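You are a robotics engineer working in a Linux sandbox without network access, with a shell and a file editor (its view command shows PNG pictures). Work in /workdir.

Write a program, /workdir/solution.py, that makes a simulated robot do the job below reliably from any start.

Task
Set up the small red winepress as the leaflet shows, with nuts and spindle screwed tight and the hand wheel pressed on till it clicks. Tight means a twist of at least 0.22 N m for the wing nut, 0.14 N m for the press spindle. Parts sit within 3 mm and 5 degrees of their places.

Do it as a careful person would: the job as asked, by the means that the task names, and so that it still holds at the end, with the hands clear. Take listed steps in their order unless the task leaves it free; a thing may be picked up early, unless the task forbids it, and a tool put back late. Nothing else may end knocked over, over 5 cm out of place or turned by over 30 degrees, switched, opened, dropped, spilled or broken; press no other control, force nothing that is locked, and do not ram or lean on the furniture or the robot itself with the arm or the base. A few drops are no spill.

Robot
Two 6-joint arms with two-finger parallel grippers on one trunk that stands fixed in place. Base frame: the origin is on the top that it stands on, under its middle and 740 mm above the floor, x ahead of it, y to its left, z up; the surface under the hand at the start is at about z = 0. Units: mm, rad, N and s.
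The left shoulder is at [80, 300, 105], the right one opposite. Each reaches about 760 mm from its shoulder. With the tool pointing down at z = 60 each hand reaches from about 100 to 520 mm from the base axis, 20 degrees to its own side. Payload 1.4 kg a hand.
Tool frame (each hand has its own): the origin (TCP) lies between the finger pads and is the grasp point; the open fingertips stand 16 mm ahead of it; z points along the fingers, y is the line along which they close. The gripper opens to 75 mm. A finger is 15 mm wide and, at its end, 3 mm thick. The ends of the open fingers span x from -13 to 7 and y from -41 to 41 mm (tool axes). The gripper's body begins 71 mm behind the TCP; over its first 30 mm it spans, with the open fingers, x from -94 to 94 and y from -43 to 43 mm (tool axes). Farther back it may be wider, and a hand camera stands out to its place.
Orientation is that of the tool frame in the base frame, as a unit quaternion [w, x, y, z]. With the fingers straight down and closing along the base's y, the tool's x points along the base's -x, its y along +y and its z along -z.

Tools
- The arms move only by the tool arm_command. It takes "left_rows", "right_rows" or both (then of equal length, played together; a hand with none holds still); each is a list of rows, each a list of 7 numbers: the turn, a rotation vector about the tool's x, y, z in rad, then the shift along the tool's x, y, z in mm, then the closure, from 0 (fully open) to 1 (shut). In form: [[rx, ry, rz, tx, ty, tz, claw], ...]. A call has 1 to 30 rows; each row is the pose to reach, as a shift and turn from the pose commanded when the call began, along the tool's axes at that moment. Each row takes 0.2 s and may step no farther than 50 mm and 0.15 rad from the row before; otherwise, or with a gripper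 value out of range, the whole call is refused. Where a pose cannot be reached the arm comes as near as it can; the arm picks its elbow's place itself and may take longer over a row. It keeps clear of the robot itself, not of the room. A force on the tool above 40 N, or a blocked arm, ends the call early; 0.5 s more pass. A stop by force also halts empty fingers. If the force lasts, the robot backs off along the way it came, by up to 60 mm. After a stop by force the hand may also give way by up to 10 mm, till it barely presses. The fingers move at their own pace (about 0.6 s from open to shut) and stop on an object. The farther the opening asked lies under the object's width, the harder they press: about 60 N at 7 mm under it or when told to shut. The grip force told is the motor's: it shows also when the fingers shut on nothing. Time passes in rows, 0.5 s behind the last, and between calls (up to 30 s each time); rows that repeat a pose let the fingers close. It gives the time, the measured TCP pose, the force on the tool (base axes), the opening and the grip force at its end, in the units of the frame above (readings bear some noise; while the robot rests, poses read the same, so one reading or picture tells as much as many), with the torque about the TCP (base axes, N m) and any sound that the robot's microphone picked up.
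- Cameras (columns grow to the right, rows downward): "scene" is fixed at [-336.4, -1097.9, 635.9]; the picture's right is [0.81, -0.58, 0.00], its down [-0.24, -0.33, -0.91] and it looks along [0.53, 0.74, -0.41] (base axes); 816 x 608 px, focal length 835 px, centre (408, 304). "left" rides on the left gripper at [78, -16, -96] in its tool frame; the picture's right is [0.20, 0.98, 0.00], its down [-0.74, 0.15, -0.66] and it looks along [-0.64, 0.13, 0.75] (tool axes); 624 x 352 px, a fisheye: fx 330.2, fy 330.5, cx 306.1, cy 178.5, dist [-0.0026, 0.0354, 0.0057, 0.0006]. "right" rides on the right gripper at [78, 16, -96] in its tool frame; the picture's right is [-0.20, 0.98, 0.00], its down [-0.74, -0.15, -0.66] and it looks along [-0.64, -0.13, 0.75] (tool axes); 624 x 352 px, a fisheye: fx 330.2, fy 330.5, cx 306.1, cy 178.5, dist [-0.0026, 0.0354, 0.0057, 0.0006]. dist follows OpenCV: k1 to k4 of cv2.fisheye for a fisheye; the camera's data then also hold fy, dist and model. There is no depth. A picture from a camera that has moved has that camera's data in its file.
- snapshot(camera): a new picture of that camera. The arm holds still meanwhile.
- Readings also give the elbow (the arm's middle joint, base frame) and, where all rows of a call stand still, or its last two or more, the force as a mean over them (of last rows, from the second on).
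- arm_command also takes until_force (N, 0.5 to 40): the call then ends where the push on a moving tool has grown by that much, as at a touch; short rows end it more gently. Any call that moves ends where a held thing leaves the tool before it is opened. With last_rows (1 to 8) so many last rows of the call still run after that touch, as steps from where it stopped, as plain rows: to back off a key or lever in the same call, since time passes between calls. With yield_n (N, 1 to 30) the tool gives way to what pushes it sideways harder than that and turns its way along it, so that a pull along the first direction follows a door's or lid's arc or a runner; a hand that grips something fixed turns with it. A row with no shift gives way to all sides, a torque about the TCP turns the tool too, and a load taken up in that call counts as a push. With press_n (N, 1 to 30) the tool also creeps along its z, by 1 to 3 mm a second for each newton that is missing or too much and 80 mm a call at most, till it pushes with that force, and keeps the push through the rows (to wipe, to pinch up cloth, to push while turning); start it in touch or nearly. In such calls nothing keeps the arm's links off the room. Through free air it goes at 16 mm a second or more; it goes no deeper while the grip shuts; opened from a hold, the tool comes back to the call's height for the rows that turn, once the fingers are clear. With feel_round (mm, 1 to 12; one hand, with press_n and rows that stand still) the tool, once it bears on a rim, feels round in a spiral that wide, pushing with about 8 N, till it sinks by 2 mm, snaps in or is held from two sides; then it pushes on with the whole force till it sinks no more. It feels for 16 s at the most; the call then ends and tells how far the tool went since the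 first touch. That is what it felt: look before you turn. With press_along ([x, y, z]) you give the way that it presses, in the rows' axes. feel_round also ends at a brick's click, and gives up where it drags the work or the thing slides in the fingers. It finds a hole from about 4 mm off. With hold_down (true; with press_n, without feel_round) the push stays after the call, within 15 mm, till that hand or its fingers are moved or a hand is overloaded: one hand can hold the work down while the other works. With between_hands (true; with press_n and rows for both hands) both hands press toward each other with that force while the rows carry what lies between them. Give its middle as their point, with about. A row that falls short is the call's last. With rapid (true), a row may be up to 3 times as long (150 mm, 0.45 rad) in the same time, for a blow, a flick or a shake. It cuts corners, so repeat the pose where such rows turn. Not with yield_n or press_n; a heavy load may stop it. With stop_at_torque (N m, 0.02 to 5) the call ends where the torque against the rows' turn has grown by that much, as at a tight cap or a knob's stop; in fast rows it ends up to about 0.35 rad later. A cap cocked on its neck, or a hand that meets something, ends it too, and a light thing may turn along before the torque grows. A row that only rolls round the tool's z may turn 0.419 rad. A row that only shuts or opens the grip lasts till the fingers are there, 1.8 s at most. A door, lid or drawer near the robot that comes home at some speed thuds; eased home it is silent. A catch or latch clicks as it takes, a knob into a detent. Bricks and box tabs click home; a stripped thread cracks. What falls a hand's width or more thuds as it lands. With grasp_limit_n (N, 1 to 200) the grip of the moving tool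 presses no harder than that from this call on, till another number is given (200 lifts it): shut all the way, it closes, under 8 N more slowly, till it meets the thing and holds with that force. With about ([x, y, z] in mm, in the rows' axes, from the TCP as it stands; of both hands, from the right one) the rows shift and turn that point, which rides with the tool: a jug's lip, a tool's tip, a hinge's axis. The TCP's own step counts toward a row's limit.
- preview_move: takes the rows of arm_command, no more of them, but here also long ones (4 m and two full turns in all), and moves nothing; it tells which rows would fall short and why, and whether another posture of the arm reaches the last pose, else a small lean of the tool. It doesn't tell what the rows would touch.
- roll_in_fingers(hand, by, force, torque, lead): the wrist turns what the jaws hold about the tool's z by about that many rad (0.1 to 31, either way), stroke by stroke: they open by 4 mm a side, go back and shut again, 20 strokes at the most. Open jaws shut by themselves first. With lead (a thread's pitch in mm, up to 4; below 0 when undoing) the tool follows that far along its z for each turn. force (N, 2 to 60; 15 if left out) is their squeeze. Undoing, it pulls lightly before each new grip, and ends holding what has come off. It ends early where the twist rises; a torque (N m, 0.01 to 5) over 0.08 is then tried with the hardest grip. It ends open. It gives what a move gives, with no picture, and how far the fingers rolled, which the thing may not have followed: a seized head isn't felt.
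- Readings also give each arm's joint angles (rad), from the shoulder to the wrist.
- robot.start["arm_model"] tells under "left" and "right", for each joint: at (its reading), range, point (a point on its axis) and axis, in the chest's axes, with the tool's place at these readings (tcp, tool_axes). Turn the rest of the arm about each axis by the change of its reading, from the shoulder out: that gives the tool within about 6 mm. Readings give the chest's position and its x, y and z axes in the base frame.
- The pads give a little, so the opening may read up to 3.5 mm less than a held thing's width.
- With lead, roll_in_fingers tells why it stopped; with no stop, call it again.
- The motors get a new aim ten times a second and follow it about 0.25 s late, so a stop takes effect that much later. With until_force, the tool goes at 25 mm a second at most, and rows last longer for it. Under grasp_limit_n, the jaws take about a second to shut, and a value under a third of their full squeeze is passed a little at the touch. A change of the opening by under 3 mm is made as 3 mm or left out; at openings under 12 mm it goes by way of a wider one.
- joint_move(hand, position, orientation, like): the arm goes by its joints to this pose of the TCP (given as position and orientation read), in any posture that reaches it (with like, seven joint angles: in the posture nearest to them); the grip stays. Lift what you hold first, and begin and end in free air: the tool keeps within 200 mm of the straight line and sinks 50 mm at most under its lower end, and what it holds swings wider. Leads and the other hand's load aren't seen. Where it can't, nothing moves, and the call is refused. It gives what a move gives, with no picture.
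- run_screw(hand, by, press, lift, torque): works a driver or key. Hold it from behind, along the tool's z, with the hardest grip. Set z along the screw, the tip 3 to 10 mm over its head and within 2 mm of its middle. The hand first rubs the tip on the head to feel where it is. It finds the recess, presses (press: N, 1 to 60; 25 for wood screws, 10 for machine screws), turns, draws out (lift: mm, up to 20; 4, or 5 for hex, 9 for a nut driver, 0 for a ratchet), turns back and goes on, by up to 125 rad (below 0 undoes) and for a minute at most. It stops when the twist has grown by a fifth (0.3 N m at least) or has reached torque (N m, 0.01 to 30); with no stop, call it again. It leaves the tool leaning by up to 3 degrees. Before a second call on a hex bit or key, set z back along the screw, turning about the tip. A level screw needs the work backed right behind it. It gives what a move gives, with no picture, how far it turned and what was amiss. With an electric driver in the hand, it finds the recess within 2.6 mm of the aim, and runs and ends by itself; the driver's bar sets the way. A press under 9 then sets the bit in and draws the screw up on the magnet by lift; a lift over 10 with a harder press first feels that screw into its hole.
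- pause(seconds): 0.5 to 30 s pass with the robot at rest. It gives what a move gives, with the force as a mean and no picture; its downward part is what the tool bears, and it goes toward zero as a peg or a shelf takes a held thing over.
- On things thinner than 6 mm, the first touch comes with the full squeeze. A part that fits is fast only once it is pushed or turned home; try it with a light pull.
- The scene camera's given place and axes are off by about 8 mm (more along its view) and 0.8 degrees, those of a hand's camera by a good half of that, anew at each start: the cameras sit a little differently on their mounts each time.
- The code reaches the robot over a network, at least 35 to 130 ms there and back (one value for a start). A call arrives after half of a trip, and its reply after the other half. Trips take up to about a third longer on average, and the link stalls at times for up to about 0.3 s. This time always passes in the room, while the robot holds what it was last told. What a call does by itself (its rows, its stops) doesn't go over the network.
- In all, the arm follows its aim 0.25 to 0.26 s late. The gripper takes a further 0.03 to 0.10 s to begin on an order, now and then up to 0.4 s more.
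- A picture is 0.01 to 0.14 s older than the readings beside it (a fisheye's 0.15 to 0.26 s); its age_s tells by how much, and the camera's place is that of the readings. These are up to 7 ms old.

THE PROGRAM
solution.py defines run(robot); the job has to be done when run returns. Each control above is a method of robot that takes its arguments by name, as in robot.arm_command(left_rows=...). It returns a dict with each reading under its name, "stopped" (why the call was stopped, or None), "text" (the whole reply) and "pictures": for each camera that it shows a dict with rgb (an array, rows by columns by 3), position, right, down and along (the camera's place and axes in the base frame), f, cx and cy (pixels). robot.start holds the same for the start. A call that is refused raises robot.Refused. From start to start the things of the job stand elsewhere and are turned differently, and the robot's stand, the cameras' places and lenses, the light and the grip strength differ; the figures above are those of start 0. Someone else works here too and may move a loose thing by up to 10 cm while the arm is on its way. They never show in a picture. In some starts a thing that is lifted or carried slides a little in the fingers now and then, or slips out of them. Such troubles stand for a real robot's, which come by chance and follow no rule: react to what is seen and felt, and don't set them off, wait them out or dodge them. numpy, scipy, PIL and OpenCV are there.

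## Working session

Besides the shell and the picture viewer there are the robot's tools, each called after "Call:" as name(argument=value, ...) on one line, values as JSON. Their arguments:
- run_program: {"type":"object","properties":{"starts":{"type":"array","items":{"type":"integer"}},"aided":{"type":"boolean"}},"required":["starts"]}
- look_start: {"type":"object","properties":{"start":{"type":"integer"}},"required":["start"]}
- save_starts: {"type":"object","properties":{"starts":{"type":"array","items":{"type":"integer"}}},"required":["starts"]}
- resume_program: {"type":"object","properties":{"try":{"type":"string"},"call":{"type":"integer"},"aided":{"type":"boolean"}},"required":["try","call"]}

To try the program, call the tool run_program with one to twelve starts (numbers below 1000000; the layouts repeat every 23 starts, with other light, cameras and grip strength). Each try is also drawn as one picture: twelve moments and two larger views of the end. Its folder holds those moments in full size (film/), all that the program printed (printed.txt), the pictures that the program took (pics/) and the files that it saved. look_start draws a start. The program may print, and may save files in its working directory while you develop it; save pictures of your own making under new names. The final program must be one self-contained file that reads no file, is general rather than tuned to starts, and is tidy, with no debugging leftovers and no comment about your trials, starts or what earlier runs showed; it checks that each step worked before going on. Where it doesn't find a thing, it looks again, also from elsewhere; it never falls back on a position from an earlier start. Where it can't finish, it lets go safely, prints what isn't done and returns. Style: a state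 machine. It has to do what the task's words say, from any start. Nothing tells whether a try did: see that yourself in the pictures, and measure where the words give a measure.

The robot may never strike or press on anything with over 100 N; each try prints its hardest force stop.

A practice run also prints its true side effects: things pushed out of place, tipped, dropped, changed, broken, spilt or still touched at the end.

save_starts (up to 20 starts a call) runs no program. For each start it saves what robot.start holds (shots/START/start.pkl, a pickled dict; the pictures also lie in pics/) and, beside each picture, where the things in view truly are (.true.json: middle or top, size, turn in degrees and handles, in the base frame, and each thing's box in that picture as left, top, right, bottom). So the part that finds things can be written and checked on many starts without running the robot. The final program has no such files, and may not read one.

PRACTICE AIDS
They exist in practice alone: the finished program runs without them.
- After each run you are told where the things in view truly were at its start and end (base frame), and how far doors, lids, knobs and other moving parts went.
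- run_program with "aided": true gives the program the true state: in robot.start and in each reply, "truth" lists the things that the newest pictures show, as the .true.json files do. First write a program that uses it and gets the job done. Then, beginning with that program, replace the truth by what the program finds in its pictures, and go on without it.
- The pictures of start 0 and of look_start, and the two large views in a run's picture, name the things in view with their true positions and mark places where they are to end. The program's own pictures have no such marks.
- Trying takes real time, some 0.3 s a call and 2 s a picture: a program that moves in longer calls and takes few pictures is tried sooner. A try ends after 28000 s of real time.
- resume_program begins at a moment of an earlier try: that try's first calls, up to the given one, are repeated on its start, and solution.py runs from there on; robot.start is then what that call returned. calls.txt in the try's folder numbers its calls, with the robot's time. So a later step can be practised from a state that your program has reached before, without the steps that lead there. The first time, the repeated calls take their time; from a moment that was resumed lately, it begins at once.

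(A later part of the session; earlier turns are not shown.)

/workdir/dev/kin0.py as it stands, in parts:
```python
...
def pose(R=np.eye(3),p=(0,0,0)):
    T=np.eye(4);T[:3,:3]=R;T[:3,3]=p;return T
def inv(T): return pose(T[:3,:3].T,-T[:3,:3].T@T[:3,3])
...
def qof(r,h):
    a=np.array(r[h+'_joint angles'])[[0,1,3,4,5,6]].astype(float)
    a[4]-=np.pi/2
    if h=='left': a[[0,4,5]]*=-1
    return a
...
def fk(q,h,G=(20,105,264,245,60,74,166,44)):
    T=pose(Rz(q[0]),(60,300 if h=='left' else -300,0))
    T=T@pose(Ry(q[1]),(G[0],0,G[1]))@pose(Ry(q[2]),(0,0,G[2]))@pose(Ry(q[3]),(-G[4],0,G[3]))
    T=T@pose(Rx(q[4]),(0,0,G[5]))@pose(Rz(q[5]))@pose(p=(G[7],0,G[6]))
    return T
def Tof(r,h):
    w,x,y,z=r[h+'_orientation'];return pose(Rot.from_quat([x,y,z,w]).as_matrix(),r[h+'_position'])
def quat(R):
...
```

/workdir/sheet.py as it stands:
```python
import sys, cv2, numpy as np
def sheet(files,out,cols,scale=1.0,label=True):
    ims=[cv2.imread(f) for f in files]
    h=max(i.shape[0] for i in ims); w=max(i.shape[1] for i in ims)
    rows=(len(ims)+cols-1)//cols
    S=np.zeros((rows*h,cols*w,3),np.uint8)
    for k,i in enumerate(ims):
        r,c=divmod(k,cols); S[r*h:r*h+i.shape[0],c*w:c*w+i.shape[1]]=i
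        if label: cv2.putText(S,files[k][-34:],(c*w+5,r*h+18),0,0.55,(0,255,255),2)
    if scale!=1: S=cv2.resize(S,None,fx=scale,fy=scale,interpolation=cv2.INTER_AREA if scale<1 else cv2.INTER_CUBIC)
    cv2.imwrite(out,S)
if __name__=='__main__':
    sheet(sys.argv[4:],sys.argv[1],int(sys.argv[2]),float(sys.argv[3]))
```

View /workdir/v/a.png

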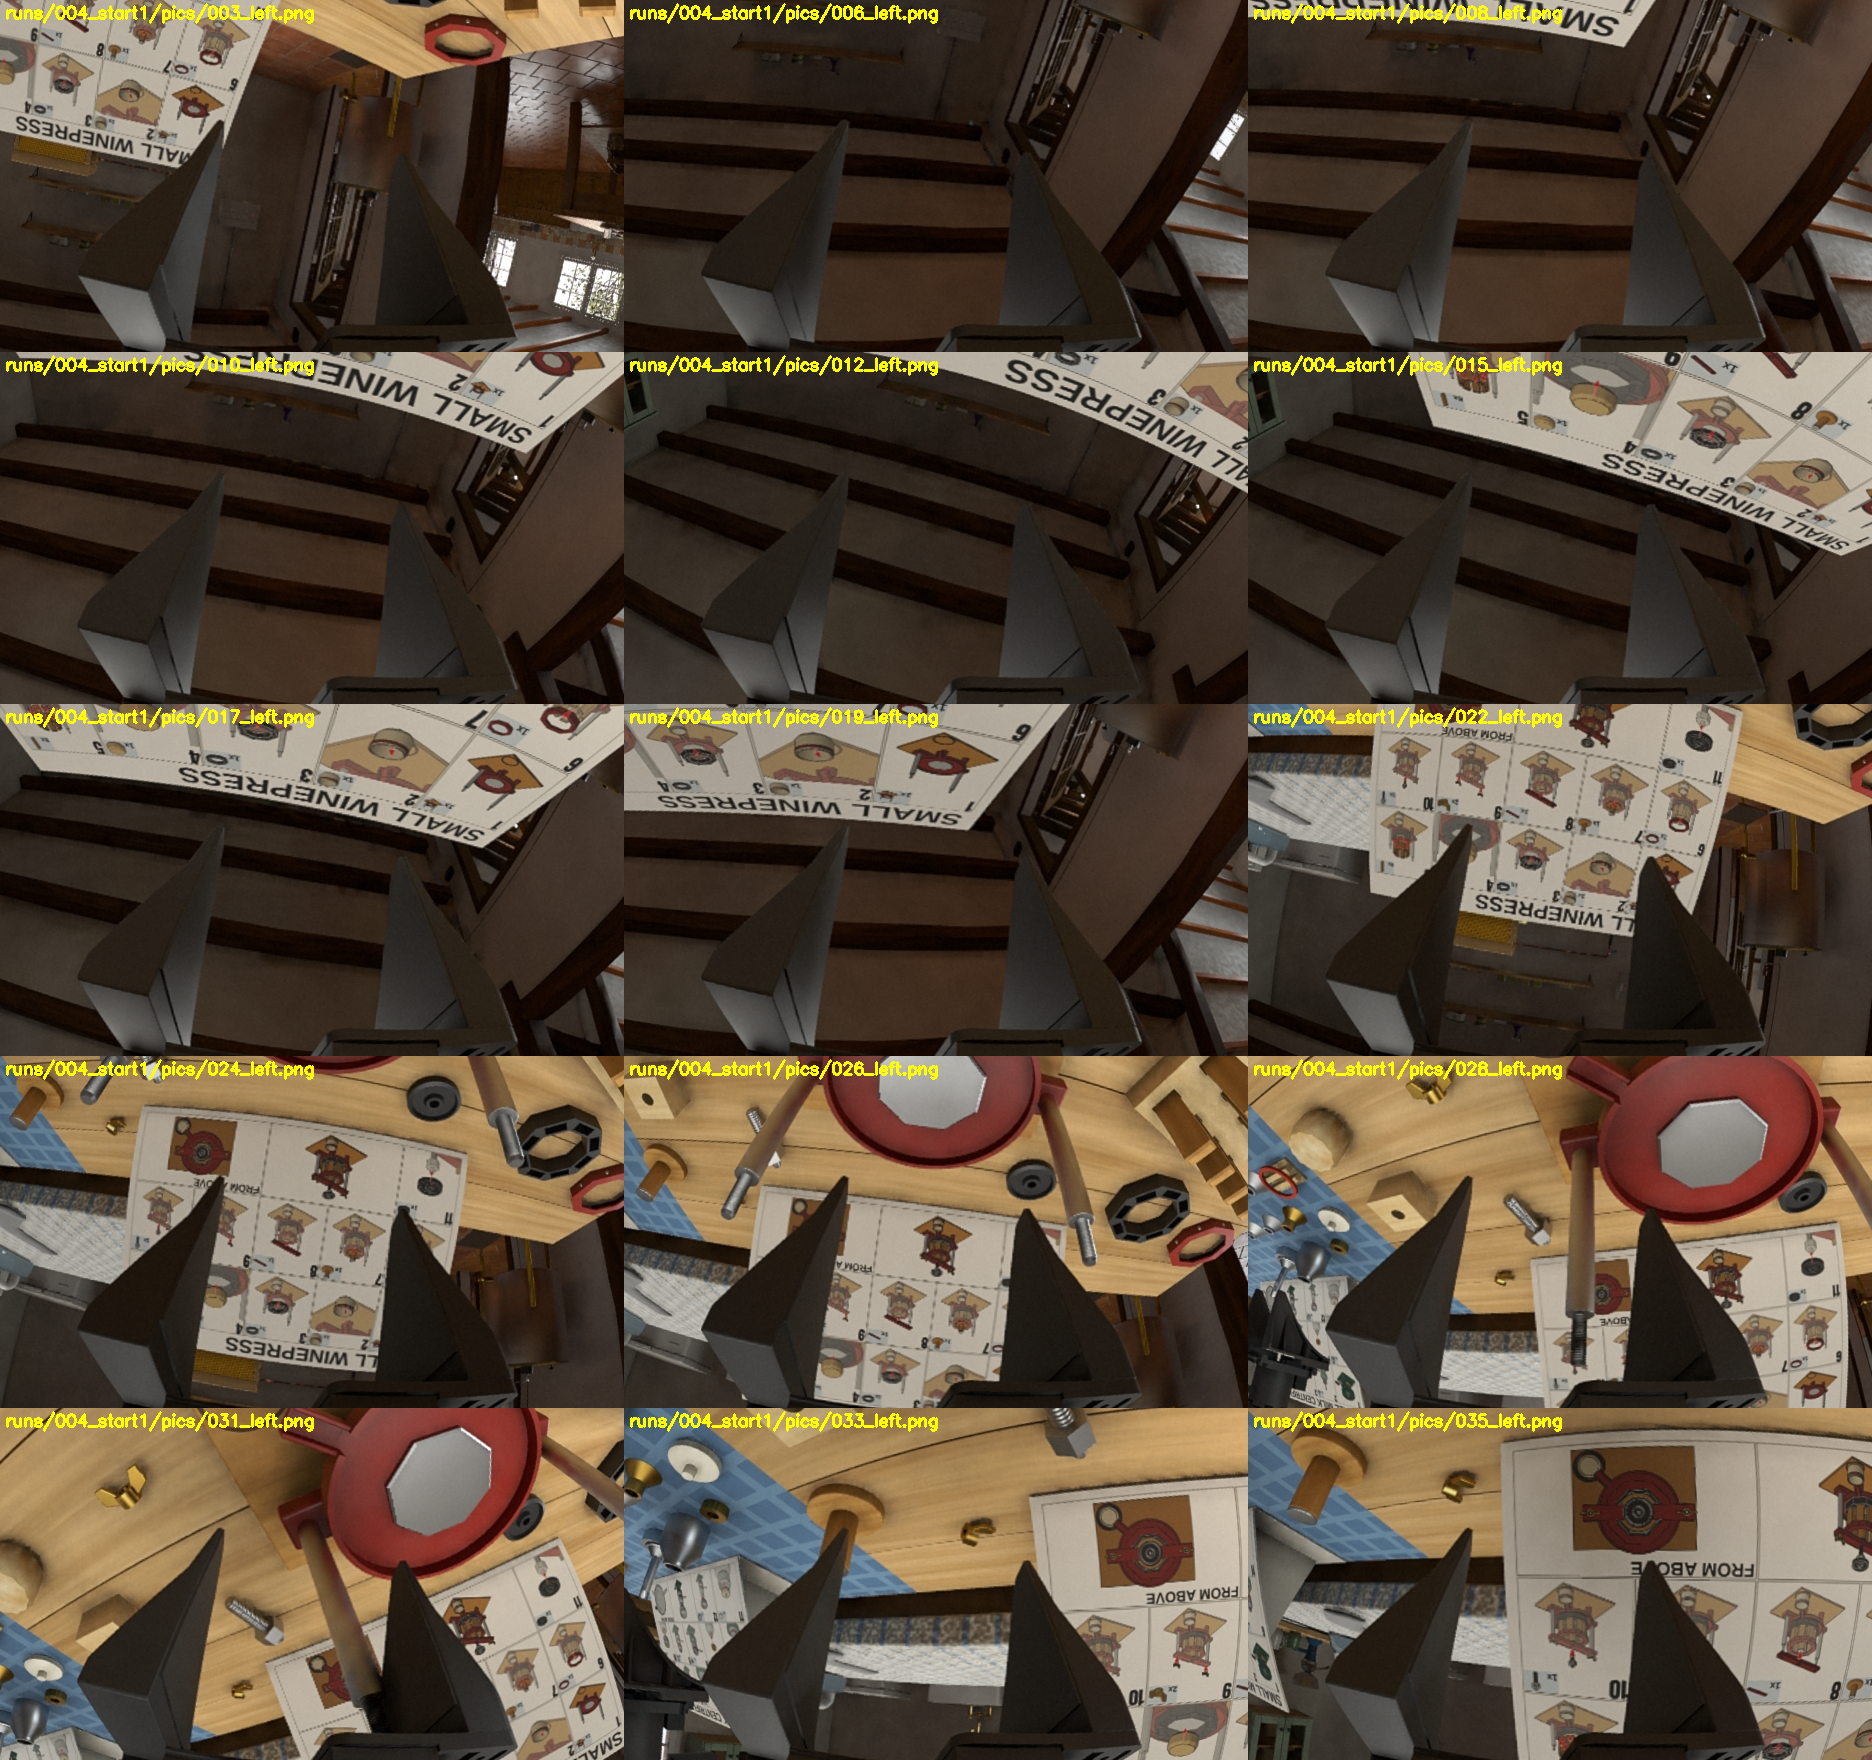

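```bash
cd /workdir
python3 - <<'E'
import sys; sys.path.insert(0,'/workdir/dev')
from kin0 import *
from scipy.optimize import least_squares
L=pickle.load(open('runs/004_start1/log.pkl','rb'))
D=[(qof(r,'left'),Tof(r,'left')) for n,k,r in L if 'left_position' in r]
def f(x): return np.concatenate([fk(q,'left',x)[:3,3]-T[:3,3] for q,T in D]+[0.2*(x-np.array((20,105,264,245,60,74,166,44)))])
s=least_squares(f,np.array((20,105,264,245,60,74,166,44.)));print(s.x,np.std(s.fun))
import glob
A=[]
for p in sorted(glob.glob('shots/*/start.pkl')):
    st=pickle.load(open(p,'rb'))
    for h in('left','right'):
        m=st['arm_model'][h];P=np.array(m['point']);ax=np.array(m['axis']);R=np.array(m['tool_axes']).T
        z4=np.cross(ax[5],ax[4]);z4/=np.linalg.norm(z4)
        d45=abs((P[5]-P[4])@z4); W=P[4]+z4*((P[5]-P[4])@z4)
        c=st['pictures'][h];C=pose(np.c_[c['right'],c['down'],c['along']],c['position']);X=inv(Tof(st,h))@C
        A.append([P[0][0],abs(P[0][1]),np.linalg.norm(P[3]-P[1]),np.linalg.norm(P[4]-P[3]),d45,*(R.T@(np.array(m['tcp'])-W)),st['chest position'][2],c['f'],c['fy'],c['cx'],c['cy'],*X[:3,3]*[1,1 if h=='right' else -1,1],*Rot.from_matrix(X[:3,:3]).as_rotvec()])
A=np.array(A);print(A[::2].mean(0),A[::2].std(0),A[1::2].mean(0),A[1::2].std(0),sep='\n')
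print([round(pickle.load(open(f'shots/{s}/start.pkl','rb'))['pictures']['scene']['f']) for s in range(23)])
E
```

```text
[ 20.929 104.632 264.187 244.182  59.923  73.883 166.201  43.971] 0.2942194864189281
[ 60.    300.    264.039 252.238  74.003  44.011   0.029 166.298 105.    330.2   330.5   306.1   178.5    78.054  15.974 -96.307  -0.599  -0.488   1.304]
[0.    0.    0.026 0.042 0.043 0.045 0.042 0.039 0.104 0.    0.    0.    0.    0.765 0.605 0.172 0.001 0.001 0.001]
[ 60.    300.    264.034 252.239  74.006  44.004  -0.02  166.3   105.    330.2   330.5   306.1   178.5    78.2    16.224 -95.625  -0.516  -0.633   1.69 ]
[0.    0.    0.027 0.03  0.04  0.034 0.046 0.038 0.104 0.    0.    0.    0.    0.33  0.233 0.204 0.001 0.001 0.001]
[835, 824, 835, 614, 835, 692, 835, 835, 835, 835, 635, 344, 835, 722, 633, 746, 835, 716, 643, 835, 835, 835, 835]
```

```bash
cd /workdir; cat > dev/kin.py <<'E'
import numpy as np, pickle, time, cv2
from scipy.spatial.transform import Rotation as Rot
np.set_printoptions(precision=3,suppress=True,linewidth=190)
HANDS=('left','right')
def rv(v): return cv2.Rodrigues(np.asarray(v,float))[0]
def logr(R): return Rot.from_matrix(R).as_rotvec()
def rot(axis,a):
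    a=np.asarray(a,float);T=np.zeros(a.shape+(4,4));i,j=(axis+1)%3,(axis+2)%3
    T[...,axis,axis]=T[...,3,3]=1;T[...,i,i]=T[...,j,j]=np.cos(a);T[...,j,i]=np.sin(a);T[...,i,j]=-np.sin(a);return T
def shift(x=0,y=0,z=0):
    T=np.eye(4);T[:3,3]=x,y,z;return T
def pose(R=np.eye(3),p=(0,0,0)):
    T=np.eye(4);T[:3,:3]=R;T[:3,3]=p;return T
def inv(T): return np.linalg.inv(T)
def apply(T,P): return P@np.swapaxes(T[...,:3,:3],-1,-2)+(T[...,None,:3,3] if np.ndim(P)>1 else T[...,:3,3])
def qof(r,h):
    a=np.array(r[h+'_joint angles'])[[0,1,3,4,5,6]].astype(float)
    a[4]-=np.pi/2
    if h=='left': a[[0,4,5]]*=-1
    return a
LO=np.array([-2.58,-1.535,0.3,-1.535,-1.535,-2.059]);HI=np.array([2.58,2.059,3.054,1.535,1.535,2.059])
SIDE={'left':1,'right':-1}
AX=(2,1,1,1,0,2)
def chain(q,h):
    q=np.asarray(q,float);T=np.eye(4);out=[]
    for j,s in enumerate([(60,300*SIDE[h],0),(20,0,105),(0,0,264),(-60,0,245),(0,0,74),(0,0,0)]):
        T=T@shift(*s)@rot(AX[j],q[...,j]);out.append(T)
    out.append(T@shift(44,0,166.3));return out
def fk(q,h): return chain(q,h)[-1]
def ik(T,h):
    R=T[...,:3,:3];W=T[...,:3,3]-R@np.array([44,0,166.3])-[60,300*SIDE[h],105]
    q1=np.arctan2(W[...,1],W[...,0]);A=rot(2,-q1)[...,:3,:3]@R
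    q5=-np.arcsin(np.clip(A[...,1,2],-1,1));th=np.arctan2(A[...,0,2],A[...,2,2]);q6=np.arctan2(A[...,1,0],A[...,1,1])
    r=np.hypot(W[...,0],W[...,1])-20-74*np.sin(th);z=W[...,2]-74*np.cos(th);a,b=264,np.hypot(245,60)
    c=(r*r+z*z-a*a-b*b)/(2*a*b);e=np.arccos(np.clip(c,-1,1))
    q2=np.arctan2(r,z)-np.arctan2(b*np.sin(e),a+b*np.cos(e));q3=e+np.arctan2(60,245)
    q4=(th-q2-q3+np.pi)%(2*np.pi)-np.pi
    return np.stack([q1,q2,q3,q4,q5,q6],-1)
def margin(q): return np.minimum(q-LO,HI-q).min(-1)
def Tof(r,h):
    w,x,y,z=r[h+'_orientation'];return pose(Rot.from_quat([x,y,z,w]).as_matrix(),r[h+'_position'])
def quat(R):
    x,y,z,w=Rot.from_matrix(R).as_quat();return [w,x,y,z]
def campose(c):
    U,_,V=np.linalg.svd(np.c_[c['right'],c['down'],c['along']]);return pose(U@V,c['position'])
MOUNT={'left':pose(rv([-0.599,-0.488,1.304]),(78,-16,-96)),'right':pose(rv([-0.516,-0.633,1.690]),(78,16,-96))}
def project(c,P):
    x,y,z=P[...,0],P[...,1],P[...,2]
    if 'dist' not in c: z=np.maximum(z,1e-3);return np.stack([c['f']*x/z+c['cx'],c['f']*y/z+c['cy']],-1)
    r=np.hypot(x,y)+1e-9;t=np.arctan2(r,z);k=c['dist'];u=t*t;s=t*(1+u*(k[0]+u*(k[1]+u*(k[2]+u*k[3]))))/r
    return np.stack([c['f']*x*s+c['cx'],c['fy']*y*s+c['cy']],-1)
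def rays(c,uv):
    uv=np.asarray(uv,float);x=(uv[...,0]-c['cx'])/c['f'];y=(uv[...,1]-c['cy'])/c.get('fy',c['f'])
    if 'dist' not in c:
        d=np.stack([x,y,np.ones_like(x)],-1);return d/np.linalg.norm(d,axis=-1,keepdims=True)
    r=np.hypot(x,y)+1e-9;t=r.copy();k=c['dist']
    for _ in range(8): u=t*t;t=r/(1+u*(k[0]+u*(k[1]+u*(k[2]+u*k[3]))))
    return np.stack([x/r*np.sin(t),y/r*np.sin(t),np.cos(t)],-1)
def onplane(c,C,uv,z=0):
    d=rays(c,uv)@C[:3,:3].T;return C[:3,3]+d*((z-C[2,3])/d[...,2])[...,None]
E
python3 - <<'E'
import sys; sys.path.insert(0,'/workdir/dev')
from kin import *
q=np.random.uniform(LO,HI,(1000,6))*[.5,.5,1,1,1,1];print(np.mean(np.abs(ik(fk(q,'left'),'left')-q).max(1)<1e-6))
def tri(c,C,foot,top,zf=0):
    p=onplane(c,C,foot,zf);best=min(np.arange(0,400,.5),key=lambda z:np.linalg.norm(project(c,apply(inv(C),np.r_[p[:2],z]))-top));return p,best
st=pickle.load(open('shots/1/start.pkl','rb'));c=st['pictures']['scene'];C=campose(c)
print(onplane(c,C,[[430,184],[593,362],[688,306],[292,318],[373,432],[483,366],[379,403],[548,470]],0))
print(onplane(c,C,[[398,308]],55))
for zf in (30,40,50): print(tri(c,C,[433,361],[435,300],zf),tri(c,C,[365,268],[360,209],zf))
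for z in (240,260,280,300): print(z,onplane(c,C,[[516,24],[724,207]],z).round())
E
```

```text
0.914
[[541.813 455.456   0.   ]
 [546.554  39.957   0.   ]
 [731.333  35.148   0.   ]
 [216.94  348.49    0.   ]
 [219.694 122.616   0.   ]
 [408.646 122.945   0.   ]
 [250.452 155.728   0.   ]
 [386.988 -54.392   0.   ]]
[[341.25  245.071  55.   ]]
(array([342.442, 156.293,  30.   ]), np.float64(186.0)) (array([347.63 , 347.812,  30.   ]), np.float64(169.5))
(array([339.042, 151.769,  40.   ]), np.float64(194.5)) (array([344.178, 341.409,  40.   ]), np.float64(178.0))
(array([335.641, 147.245,  50.   ]), np.float64(202.5)) (array([340.726, 335.007,  50.   ]), np.float64(186.5))
240 [[707. 476. 240.]
 [708.  43. 240.]]
260 [[690. 457. 260.]
 [691.  34. 260.]]
280 [[672. 437. 280.]
 [673.  26. 280.]]
300 [[654. 418. 300.]
 [656.  17. 300.]]
```

```bash
cd /workdir; cat > dev/base.py <<'E'
LOG=[]
class Bot:
    def __init__(s,robot):
        s.r=robot;s.last=robot.start;s.cmd={h:Tof(robot.start,h) for h in HANDS};s.claw={'left':0,'right':0}
        LOG.append(('start',{},robot.start,dict(s.cmd)))
    def call(s,name,**k):
        r=getattr(s.r,name)(**k);LOG.append((name,k,r,dict(s.cmd)))
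        if 'left_position' in r or 'right_position' in r: s.last={**s.last,**r}
        return r
    def jm(s,h,T):
        s.cmd[h]=T.copy();return s.call('joint_move',hand=h,position=list(map(float,T[:3,3])),orientation=list(map(float,quat(T[:3,:3]))))
    def rows(s,h,Ts,claw=None,**k):
        if claw is not None:s.claw[h]=claw
        for i in range(0,len(Ts),30):
            rows=[]
            for T in Ts[i:i+30]:
                D=inv(s.cmd[h])@T;rows.append([*map(float,logr(D[:3,:3])),*map(float,D[:3,3]),float(s.claw[h])])
            s.cmd[h]=T.copy();r=s.call('arm_command',**{h+'_rows':rows},**k)
        return r
    def line(s,h,T,step=30,astep=0.1,hold=1,**k):
        A=s.cmd[h];w=logr(A[:3,:3].T@T[:3,:3]);d=T[:3,3]-A[:3,3]
        n=int(max(1,np.ceil(np.linalg.norm(d)/step),np.ceil(np.linalg.norm(w)/astep)))
        return s.rows(h,[pose(A[:3,:3]@rv(w*i/n),A[:3,3]+d*i/n) for i in range(1,n+1)]+[T]*hold,**k)
    def goq(s,h,qs,**k):
        q=ik(s.cmd[h],h);P=[]
        for q1 in qs: P+=list(fk(np.linspace(q,q1,200),h));q=q1
        out=[s.cmd[h]]
        for T in P:
            if np.linalg.norm(T[:3,3]-out[-1][:3,3])>40 or np.linalg.norm(logr(out[-1][:3,:3].T@T[:3,:3]))>0.125: out.append(T)
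        return s.rows(h,out[1:]+[P[-1]]*2,**k)
    def err(s,h):
        T=Tof(s.last,h);return np.r_[T[:3,3]-s.cmd[h][:3,3],np.degrees(logr(T[:3,:3]@s.cmd[h][:3,:3].T))]
def tool(p,az=0,tilt=0,roll=0):
    T=rot(2,np.radians(az))@rot(1,np.pi-np.radians(tilt))@rot(2,np.radians(roll));T[:3,3]=p;return T
def dump(): pickle.dump(LOG,open('log.pkl','wb'))
BODY=np.array([(x,y,z) for x,y,z in [(0,40,16),(0,-40,16),(0,0,16),(-20,50,-35),(-20,-50,-35),(-60,60,-71),(-60,-60,-71),(0,60,-71),(0,-60,-71),(-90,0,-71),(78,16,-96),(78,-16,-96),(100,0,-96),(40,0,-110),(-44,0,-130),(-44,0,-166),(-44,0,-71)]],float)
def clear(q,h,obs):
    ch=chain(q,h);P=np.concatenate([apply(ch[-1],BODY),ch[3][...,None,:3,3],apply(ch[4],np.array([[50,0,0.],[-50,0,0]]))],-2)
    d=P[...,2].copy()
    for lo,hi in obs: d=np.minimum(d,np.linalg.norm(np.maximum(0,np.maximum(np.array(lo)-P,P-np.array(hi))),axis=-1))
    return d.min(-1)
E
cat > dev/e2.py <<'E'
def views(h,obs,targets,seed=0):
    rng=np.random.default_rng(seed)
    Q=rng.uniform([-1.5,-0.7,0.5,-0.3,-1.1,-1.95],[1.6,1.2,2.6,1.45,1.1,1.95],(150000,6))
    Q=Q[np.abs(Q[:,1]+Q[:,2]+Q[:,3]-2.9)<0.9]
    Q=Q[clear(Q,h,obs)>35];C=fk(Q,h)@MOUNT[h];out=[]
    for p,dist,n in targets:
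        P=np.einsum('nji,nj->ni',C[:,:3,:3],np.array(p)-C[:,:3,3]);d=np.linalg.norm(P,axis=1)
        ok=np.flatnonzero((np.abs(P[:,0]/P[:,2])<0.3)&(P[:,1]/P[:,2]<-0.08)&(P[:,1]/P[:,2]>-0.27)&(P[:,2]>0))
        ok=ok[np.argsort(np.abs(d[ok]-dist))[:15*n]];D=(C[ok,:3,3]-p)/d[ok,None]
        pick=[np.argmax(D[:,2])]
        while len(pick)<n: pick.append(np.argmin((D@D[pick].T).max(1)))
        out+=[Q[ok[i]] for i in pick]
    return out
def run(robot):
    b=Bot(robot);h='left'
    obs=[((240,140,0),(440,350,195)),((560,30,0),(760,470,100)),((620,30,0),(760,470,170)),((670,30,0),(760,470,250)),((250,420,0),(400,620,100)),((480,-170,0),(570,-90,70)),((-2000,-2000,0),(2000,2000,35)),((-200,-80,0),(60,80,900)),((-50,200,0),(150,400,400)),((100,-500,0),(520,-200,500))]
    V=views(h,obs,[((340,243,70),270,12),((340,243,70),380,5),((488,545,11),190,4),((539,709,9),200,4),((325,520,50),220,4),((120,477,7),230,2),((139,94,20),160,3),((285,47,9),140,4),((463,63,12),150,4),((480,368,7),150,3),((387,-54,20),200,3),((284,-93,18),170,3),((525,-130,33),200,3),((600,250,80),300,3)])
    b.jm(h,tool((200,600,200),65,30))
    for q in V:
        q0=ik(b.cmd[h],h)
        up=lambda q:np.r_[q[0],-0.2,1.2,1.2,q[4],q[5]]
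        for path in ([q],[up(q),q],[up(q0),q],[up(q0),up(q),q],None):
            if path is None: break
            pts=np.concatenate([np.linspace(a,c,30) for a,c in zip([q0]+path[:-1],path)])
            if clear(pts,h,obs).min()>25: break
        if path is None: print('skip');continue
        r=b.goq(h,path);b.call('snapshot',camera=h);print(q,b.err(h),r['stopped'],r[h+'_force'])
    dump()
E
cat dev/kin.py dev/base.py dev/e2.py > solution.py
```

```text
(no output)
```

Call:
run_program(starts=[1])

```text
start 1: the program ran to its end; ended at 212 s after 120 calls; force stops 0; side effects: none; picture: runs/005_start1/film.png
truly, at the start (base frame, mm): juice beaker middle [139.0, 94.0, 20.0], turned 93.0 degrees; stave ring middle [488.0, 545.0, 11.0], turned -90.0 degrees; oak stave middle [320.0, 591.0, 51.0], turned -109.0 degrees; oak stave middle [305.0, 550.0, 51.0], turned -109.0 degrees; oak stave middle [291.0, 510.0, 51.0], turned -109.0 degrees; oak stave middle [277.0, 469.0, 51.0], turned -109.0 degrees; oak stave middle [374.0, 572.0, 51.0], turned -109.0 degrees; oak stave middle [360.0, 531.0, 51.0], turned -109.0 degrees; oak stave middle [346.0, 491.0, 51.0], turned -109.0 degrees; oak stave middle [332.0, 450.0, 51.0], turned -109.0 degrees; basket hoop middle [539.0, 709.0, 9.0], turned -86.0 degrees; pomace parcel middle [284.0, -93.0, 18.0], turned 60.0 degrees; oak plunger middle [525.0, -130.0, 33.0], turned -93.0 degrees; press yoke middle [120.0, 477.0, 7.0], turned -154.0 degrees; wing nut middle [285.0, 47.0, 9.0], turned -89.0 degrees; wing nut middle [594.0, -29.0, 9.0], turned 130.0 degrees
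truly, at the end (base frame, mm): juice beaker middle [139.0, 94.0, 20.0], turned 93.0 degrees; stave ring middle [488.0, 545.0, 11.0], turned -90.0 degrees; oak stave middle [320.0, 591.0, 51.0], turned -109.0 degrees; oak stave middle [305.0, 550.0, 51.0], turned -109.0 degrees; oak stave middle [291.0, 510.0, 51.0], turned -109.0 degrees; oak stave middle [277.0, 469.0, 51.0], turned -109.0 degrees; oak stave middle [374.0, 572.0, 51.0], turned -109.0 degrees; oak stave middle [360.0, 531.0, 51.0], turned -109.0 degrees; oak stave middle [346.0, 491.0, 51.0], turned -109.0 degrees; oak stave middle [332.0, 450.0, 51.0], turned -109.0 degrees; basket hoop middle [539.0, 709.0, 9.0], turned -86.0 degrees; pomace parcel middle [284.0, -93.0, 18.0], turned 60.0 degrees; oak plunger middle [525.0, -130.0, 33.0], turned -93.0 degrees; press yoke middle [120.0, 477.0, 7.0], turned -154.0 degrees; wing nut middle [285.0, 47.0, 9.0], turned -89.0 degrees; wing nut middle [594.0, -29.0, 9.0], turned 130.0 degrees
 2.055 -2.293  4.286 -1.196 -0.866 -0.377] None [0.4, -0.3, 0.8]
[-1.288  0.092  1.918  0.906 -0.613  1.86 ] [ 0.471 -0.647  3.478 -0.516  0.455  0.334] None [0.4, -1.1, -0.5]
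[-1.076  0.218  1.679  1.146 -0.324 -1.408] [-1.799 -2.466  3.447 -0.265 -0.368 -0.149] None [-0.7, 0.2, 1.3]
[ 0.217  0.047  1.612  1.337  0.902 -1.871] [-0.339 -1.656  2.578  0.224 -1.101 -0.186] None [-0.3, -0.4, -1.0]
[-0.627 -0.297  1.839  1.256  0.422 -1.032] [-1.036 -1.214  1.207  0.221  1.002  0.387] None [1.0, 0.5, 0.1]
[-0.371  0.43   0.822  1.353  0.295 -1.916] [-2.873 -1.623  2.196 -0.484 -0.768 -0.887] None [-1.0, 0.3, -2.1]
[-1.324  0.232  1.789  0.82  -0.877 -1.709] [ 0.442 -0.113 -5.29   0.724  0.797  0.166] None [0.5, -1.2, -0.1]
[ 0.537 -0.038  1.721  1.226  1.076 -1.683] [-1.094  0.271  3.222  0.356 -1.111  0.183] None [0.3, 0.1, 0.6]
[-1.222  0.098  2.097  0.587 -1.051  1.457] [ 1.164 -1.414  5.029 -0.597 -0.21  -0.116] None [0.0, 0.1, 0.4]
[-0.217  0.227  1.175  1.392 -0.547  1.833] [-2.028 -2.133  6.316 -0.07  -1.792  0.235] None [0.1, -0.6, -0.2]
[ 1.337 -0.307  2.171  1.14   0.705  1.511] [-0.883 -1.354  1.233 -0.187  0.774 -0.439] None [-0.3, 0.3, 0.2]
[-0.379 -0.329  1.607  1.296 -0.113 -1.269] [ 4.613 -0.489  2.597 -0.42  -0.512 -0.413] None [1.2, -0.3, 1.1]
[-1.095  0.55   1.189  1.154 -0.608  1.319] [-0.591  2.179  4.869 -0.578  0.129  0.511] None [-0.2, 1.4, 0.1]
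[-1.233  0.025  2.251 -0.067 -0.699 -1.584] [ 1.763 -0.346 -5.336  1.343  0.356 -0.275] None [0.5, -0.9, 0.9]
[-0.758  0.014  1.913  0.621  0.256 -0.307] [ 0.003  0.484 -6.56   0.465  0.283  0.204] None [0.2, 0.0, -0.8]
[-0.797  0.585  1.184  1.229  0.513 -1.207] [ 0.564  3.125  1.673 -0.42  -1.161  0.125] None [-0.5, 0.7, -0.7]
[-1.317 -0.064  2.006  0.696 -0.381  0.06 ] [ 0.683  0.595 -2.142  0.756  1.058  0.305] None [0.5, -0.9, 0.2]
[-0.917  0.409  1.414  1.012  0.315  1.809] [-1.282 -0.003  3.121 -0.445 -0.79   0.311] None [-0.9, 0.8, -0.2]
[-0.414  0.822  0.536  1.232  0.659 -1.674] [-3.279 -1.396  3.759  0.085 -1.064 -0.384] None [-0.3, -0.1, -0.7]
[-1.199  0.259  1.904  0.193 -0.675 -0.961] [ 0.338  0.554 -5.728  0.597  1.045  0.181] None [0.1, -1.0, -0.4]
[-0.714  0.496  1.368  0.638  0.091  0.594] [-1.023 -0.317  4.124 -0.385 -0.889  0.273] None [-1.7, 0.8, -0.4]
skip
[-0.875  0.877  0.797  1.294 -1.031 -1.471] [ 0.275  0.478  3.498 -0.709 -0.119  0.077] None [-0.5, 1.2, -0.3]
[ 0.504 -0.022  1.772  0.937  0.66   1.571] [ 1.719 -2.616  4.325  0.091 -0.471 -0.053] None [0.0, -0.1, 0.6]
```

```bash
cd /workdir; python3 - <<'E'
import sys; sys.path.insert(0,'/workdir/dev')
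from kin import *
import glob
L=pickle.load(open('runs/005_start1/log.pkl','rb'))
P=[r['pictures']['left'] for n,k,r,c in L if n=='snapshot'];print(len(P))
def S(ids,out,cols,sc):
    ims=[cv2.putText(cv2.resize(P[i]['rgb'][...,::-1],None,fx=sc,fy=sc,interpolation=cv2.INTER_AREA),str(i),(3,18),0,.6,(0,255,255),2) for i in ids]
    while len(ims)%cols: ims.append(ims[0]*0)
    cv2.imwrite(out,np.vstack([np.hstack(ims[i:i+cols]) for i in range(0,len(ims),cols)]))
S(range(len(P)),'v/a.png',6,0.5)
E
```

```text
56
```

View /workdir/v/a.png

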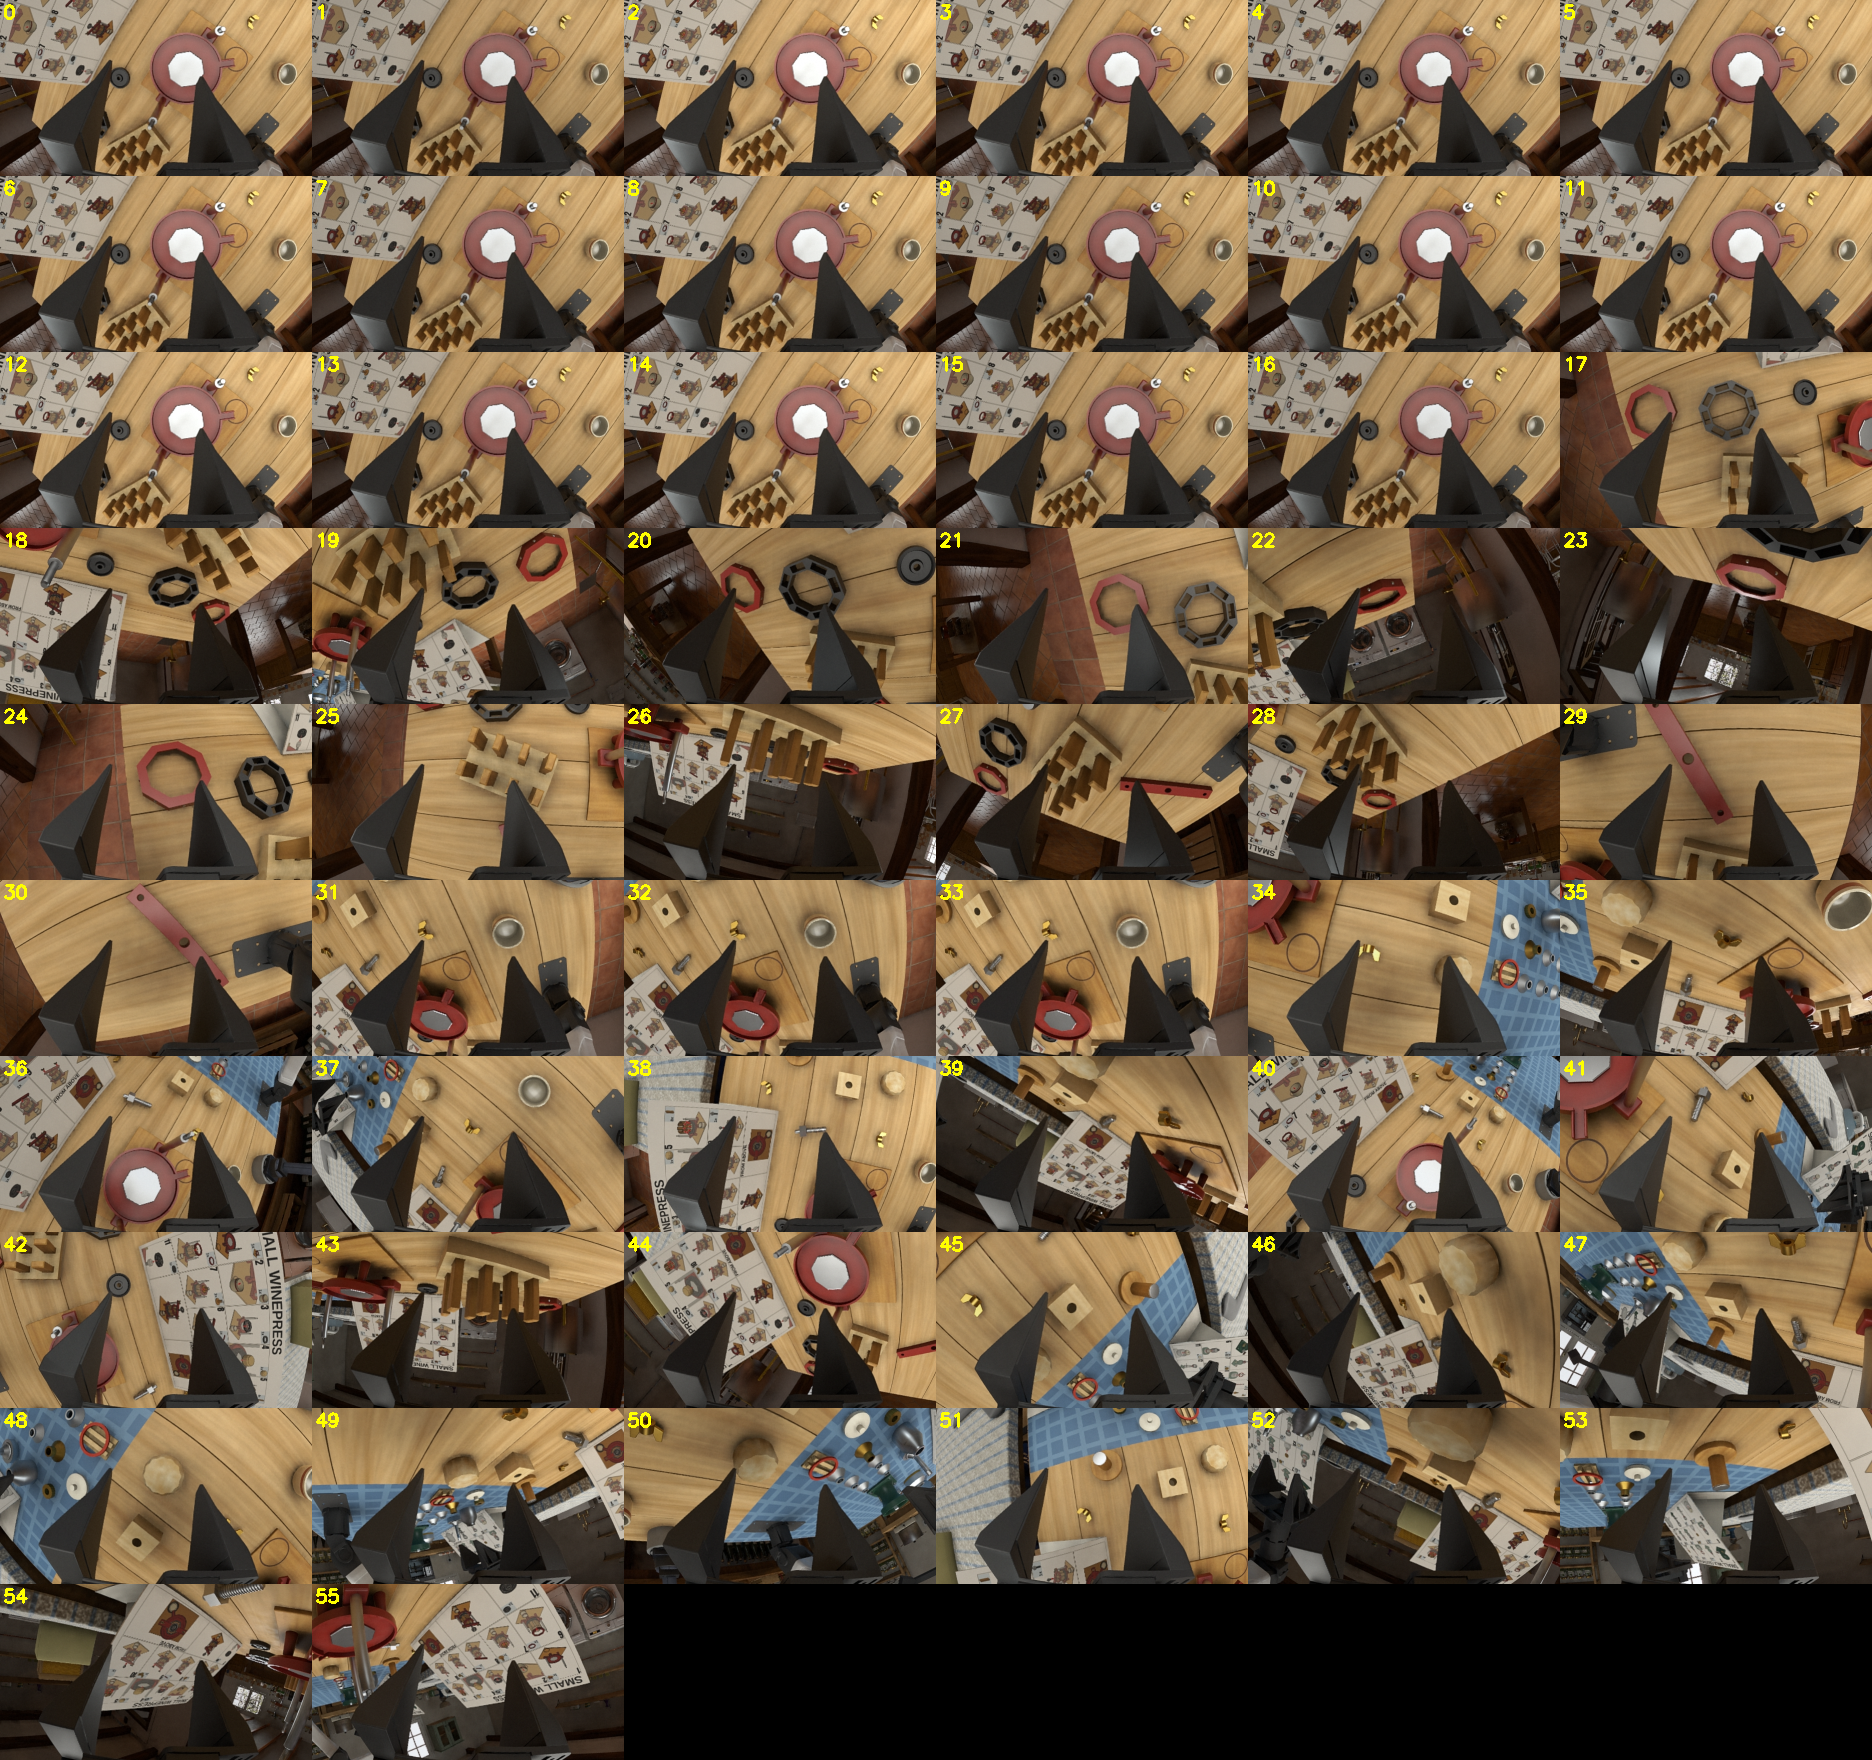

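```bash
cd /workdir; cat > dev/vz.py <<'E'
import sys; sys.path.insert(0,'/workdir/dev')
from kin import *
def snaps(run):
    L=pickle.load(open(f'/workdir/runs/{run}/log.pkl','rb'));out=[];last=None
    for e in L:
        n,k,r=e[:3]
        if 'left_position' in r or 'right_position' in r: last={**(last or {}),**r}
        if n=='snapshot':
            c=dict(r['pictures'][k['camera']]);c['hand']=k['camera'];c['read']=last;c['truth']=r.get('truth');out.append(c)
    return out
def crop(im,cx,cy,w,h,z,lab='',gain=1.0):
    M=np.float32([[z,0,-(cx-w/2)*z+(z-1)/2],[0,z,-(cy-h/2)*z+(z-1)/2]])
    o=cv2.warpAffine(im,M,(int(w*z),int(h*z)),flags=cv2.INTER_CUBIC)
    if gain!=1: o=(255*(o/255.)**(1/gain)).astype(np.uint8)
    o=np.ascontiguousarray(o[...,::-1]);cv2.putText(o,str(lab),(3,16),0,.55,(0,255,255),2);return o
def grid(ims,cols,out='/workdir/v/a.png'):
    h=max(i.shape[0] for i in ims);w=max(i.shape[1] for i in ims);rows=-(-len(ims)//cols);S=np.zeros((rows*h,cols*w,3),np.uint8)
    for k,i in enumerate(ims): r,c=divmod(k,cols);S[r*h:r*h+i.shape[0],c*w:c*w+i.shape[1]]=i
    cv2.imwrite(out,S)
E
python3 - <<'E'
import sys; sys.path.insert(0,'/workdir/dev')
from vz import *
P=snaps('005_start1')
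L=[(20,378,125,160),(21,540,170,160),(24,345,145,160),(23,380,100,160),(19,460,60,120),(20,585,75,100),(18,195,70,70),(34,240,145,70),(35,335,115,70),(46,510,265,70),(41,280,95,90),(36,275,90,80),(54,455,25,120),(53,315,80,130),(35,570,55,130),(46,440,70,150)]
grid([crop(P[i]['rgb'],x,y,w,w,400/w,i,1.4) for i,x,y,w in L],4)
E
```

```text
(no output)
```

View /workdir/v/a.png

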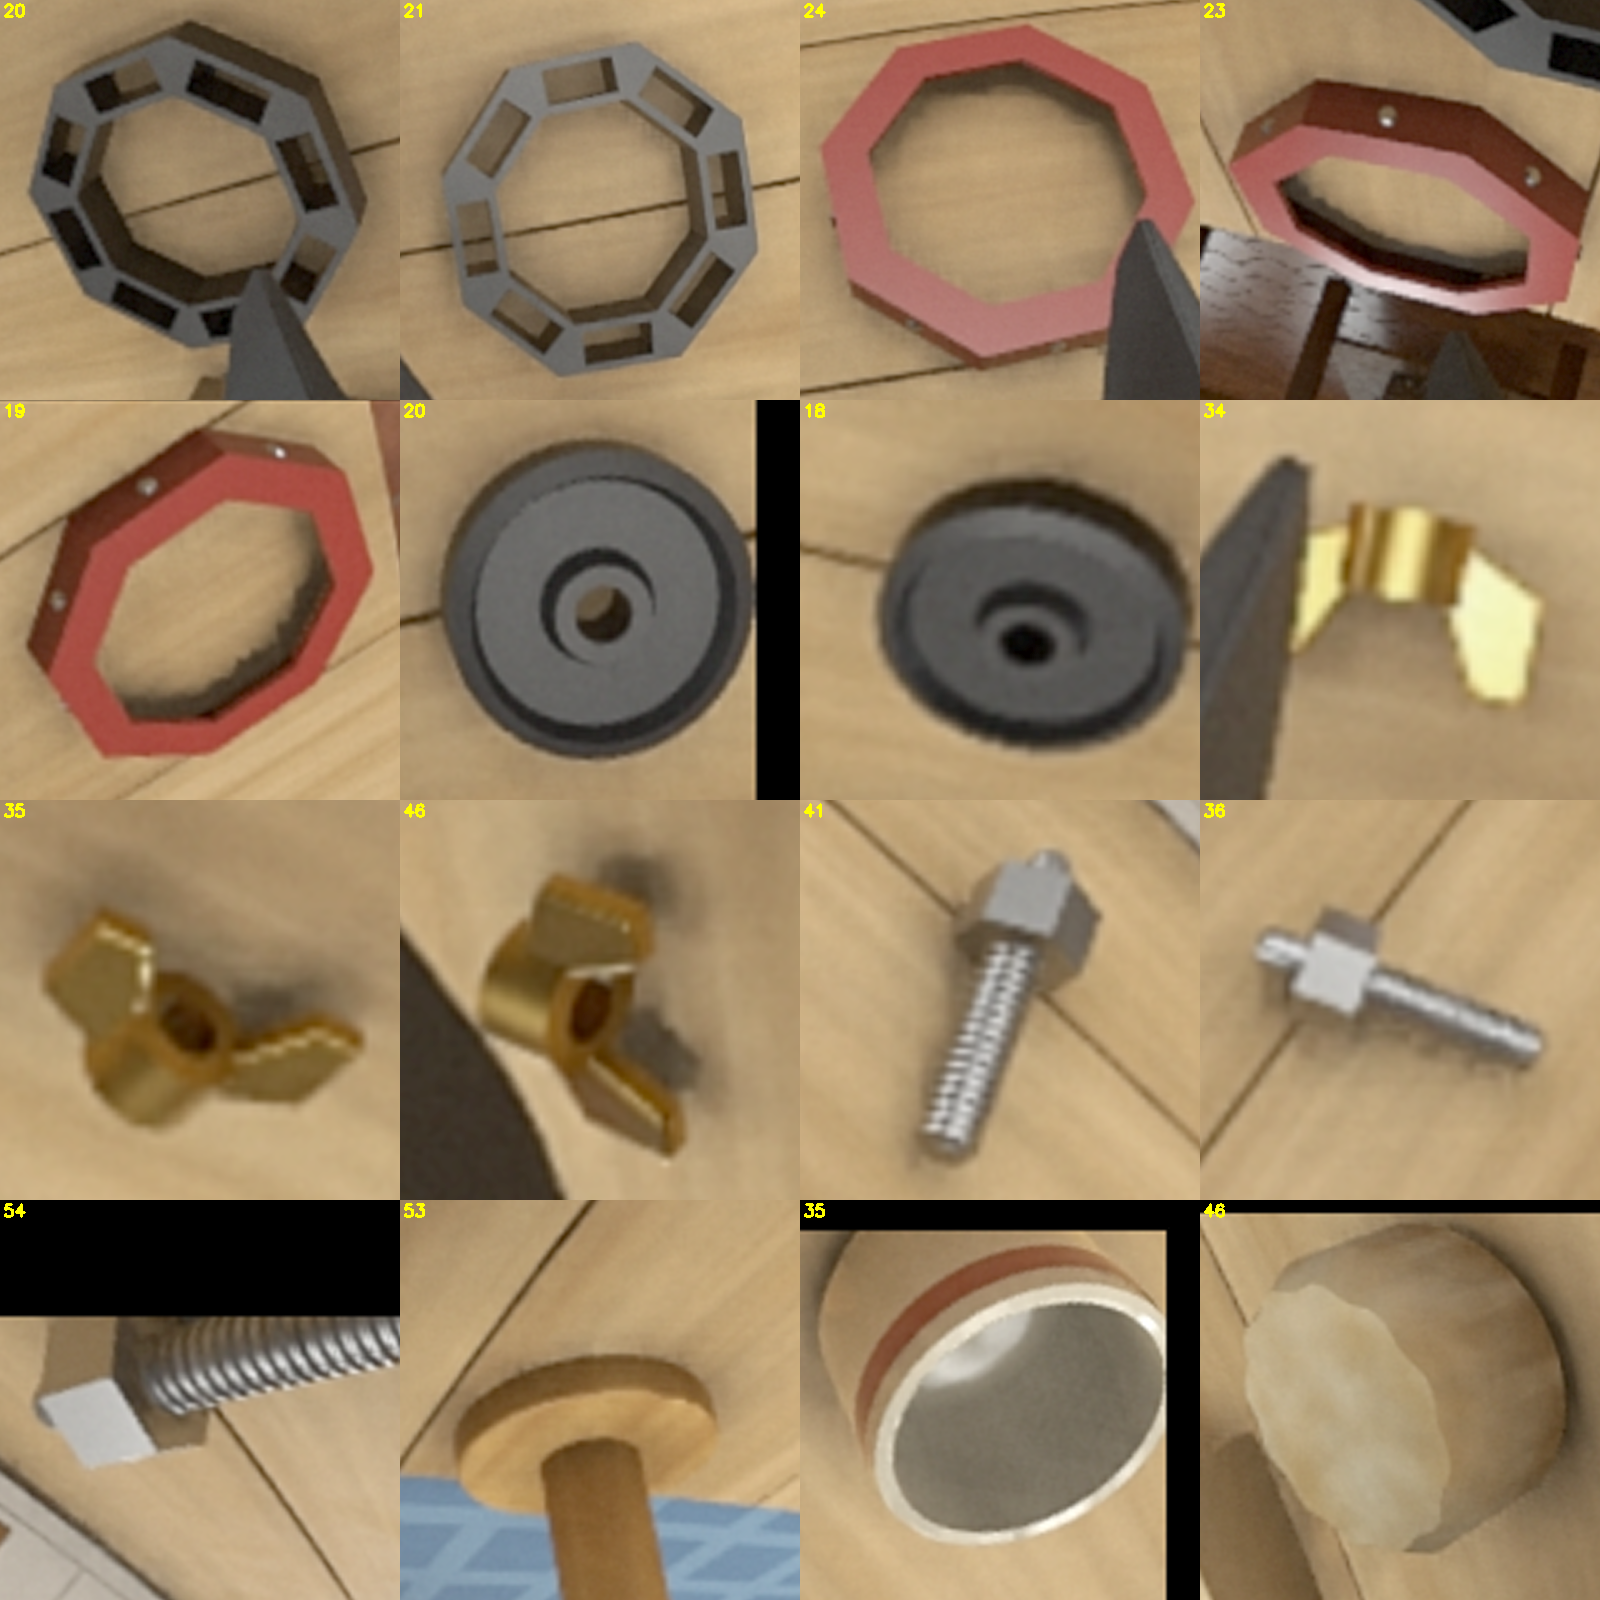

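```bash
cd /workdir; python3 - <<'E'
import sys; sys.path.insert(0,'/workdir/dev')
from vz import *
P=snaps('005_start1');Q=snaps('004_start1')
L=[(P,0,385,150,260),(P,41,110,150,300),(P,55,130,150,300),(Q,11,430,150,320),(P,43,110,130,240),(P,26,290,90,260)]
grid([crop(S[i]['rgb'],x,y,w,w,560/w,i,1.5) for S,i,x,y,w in L],3)
E
```

```text
(no output)
```

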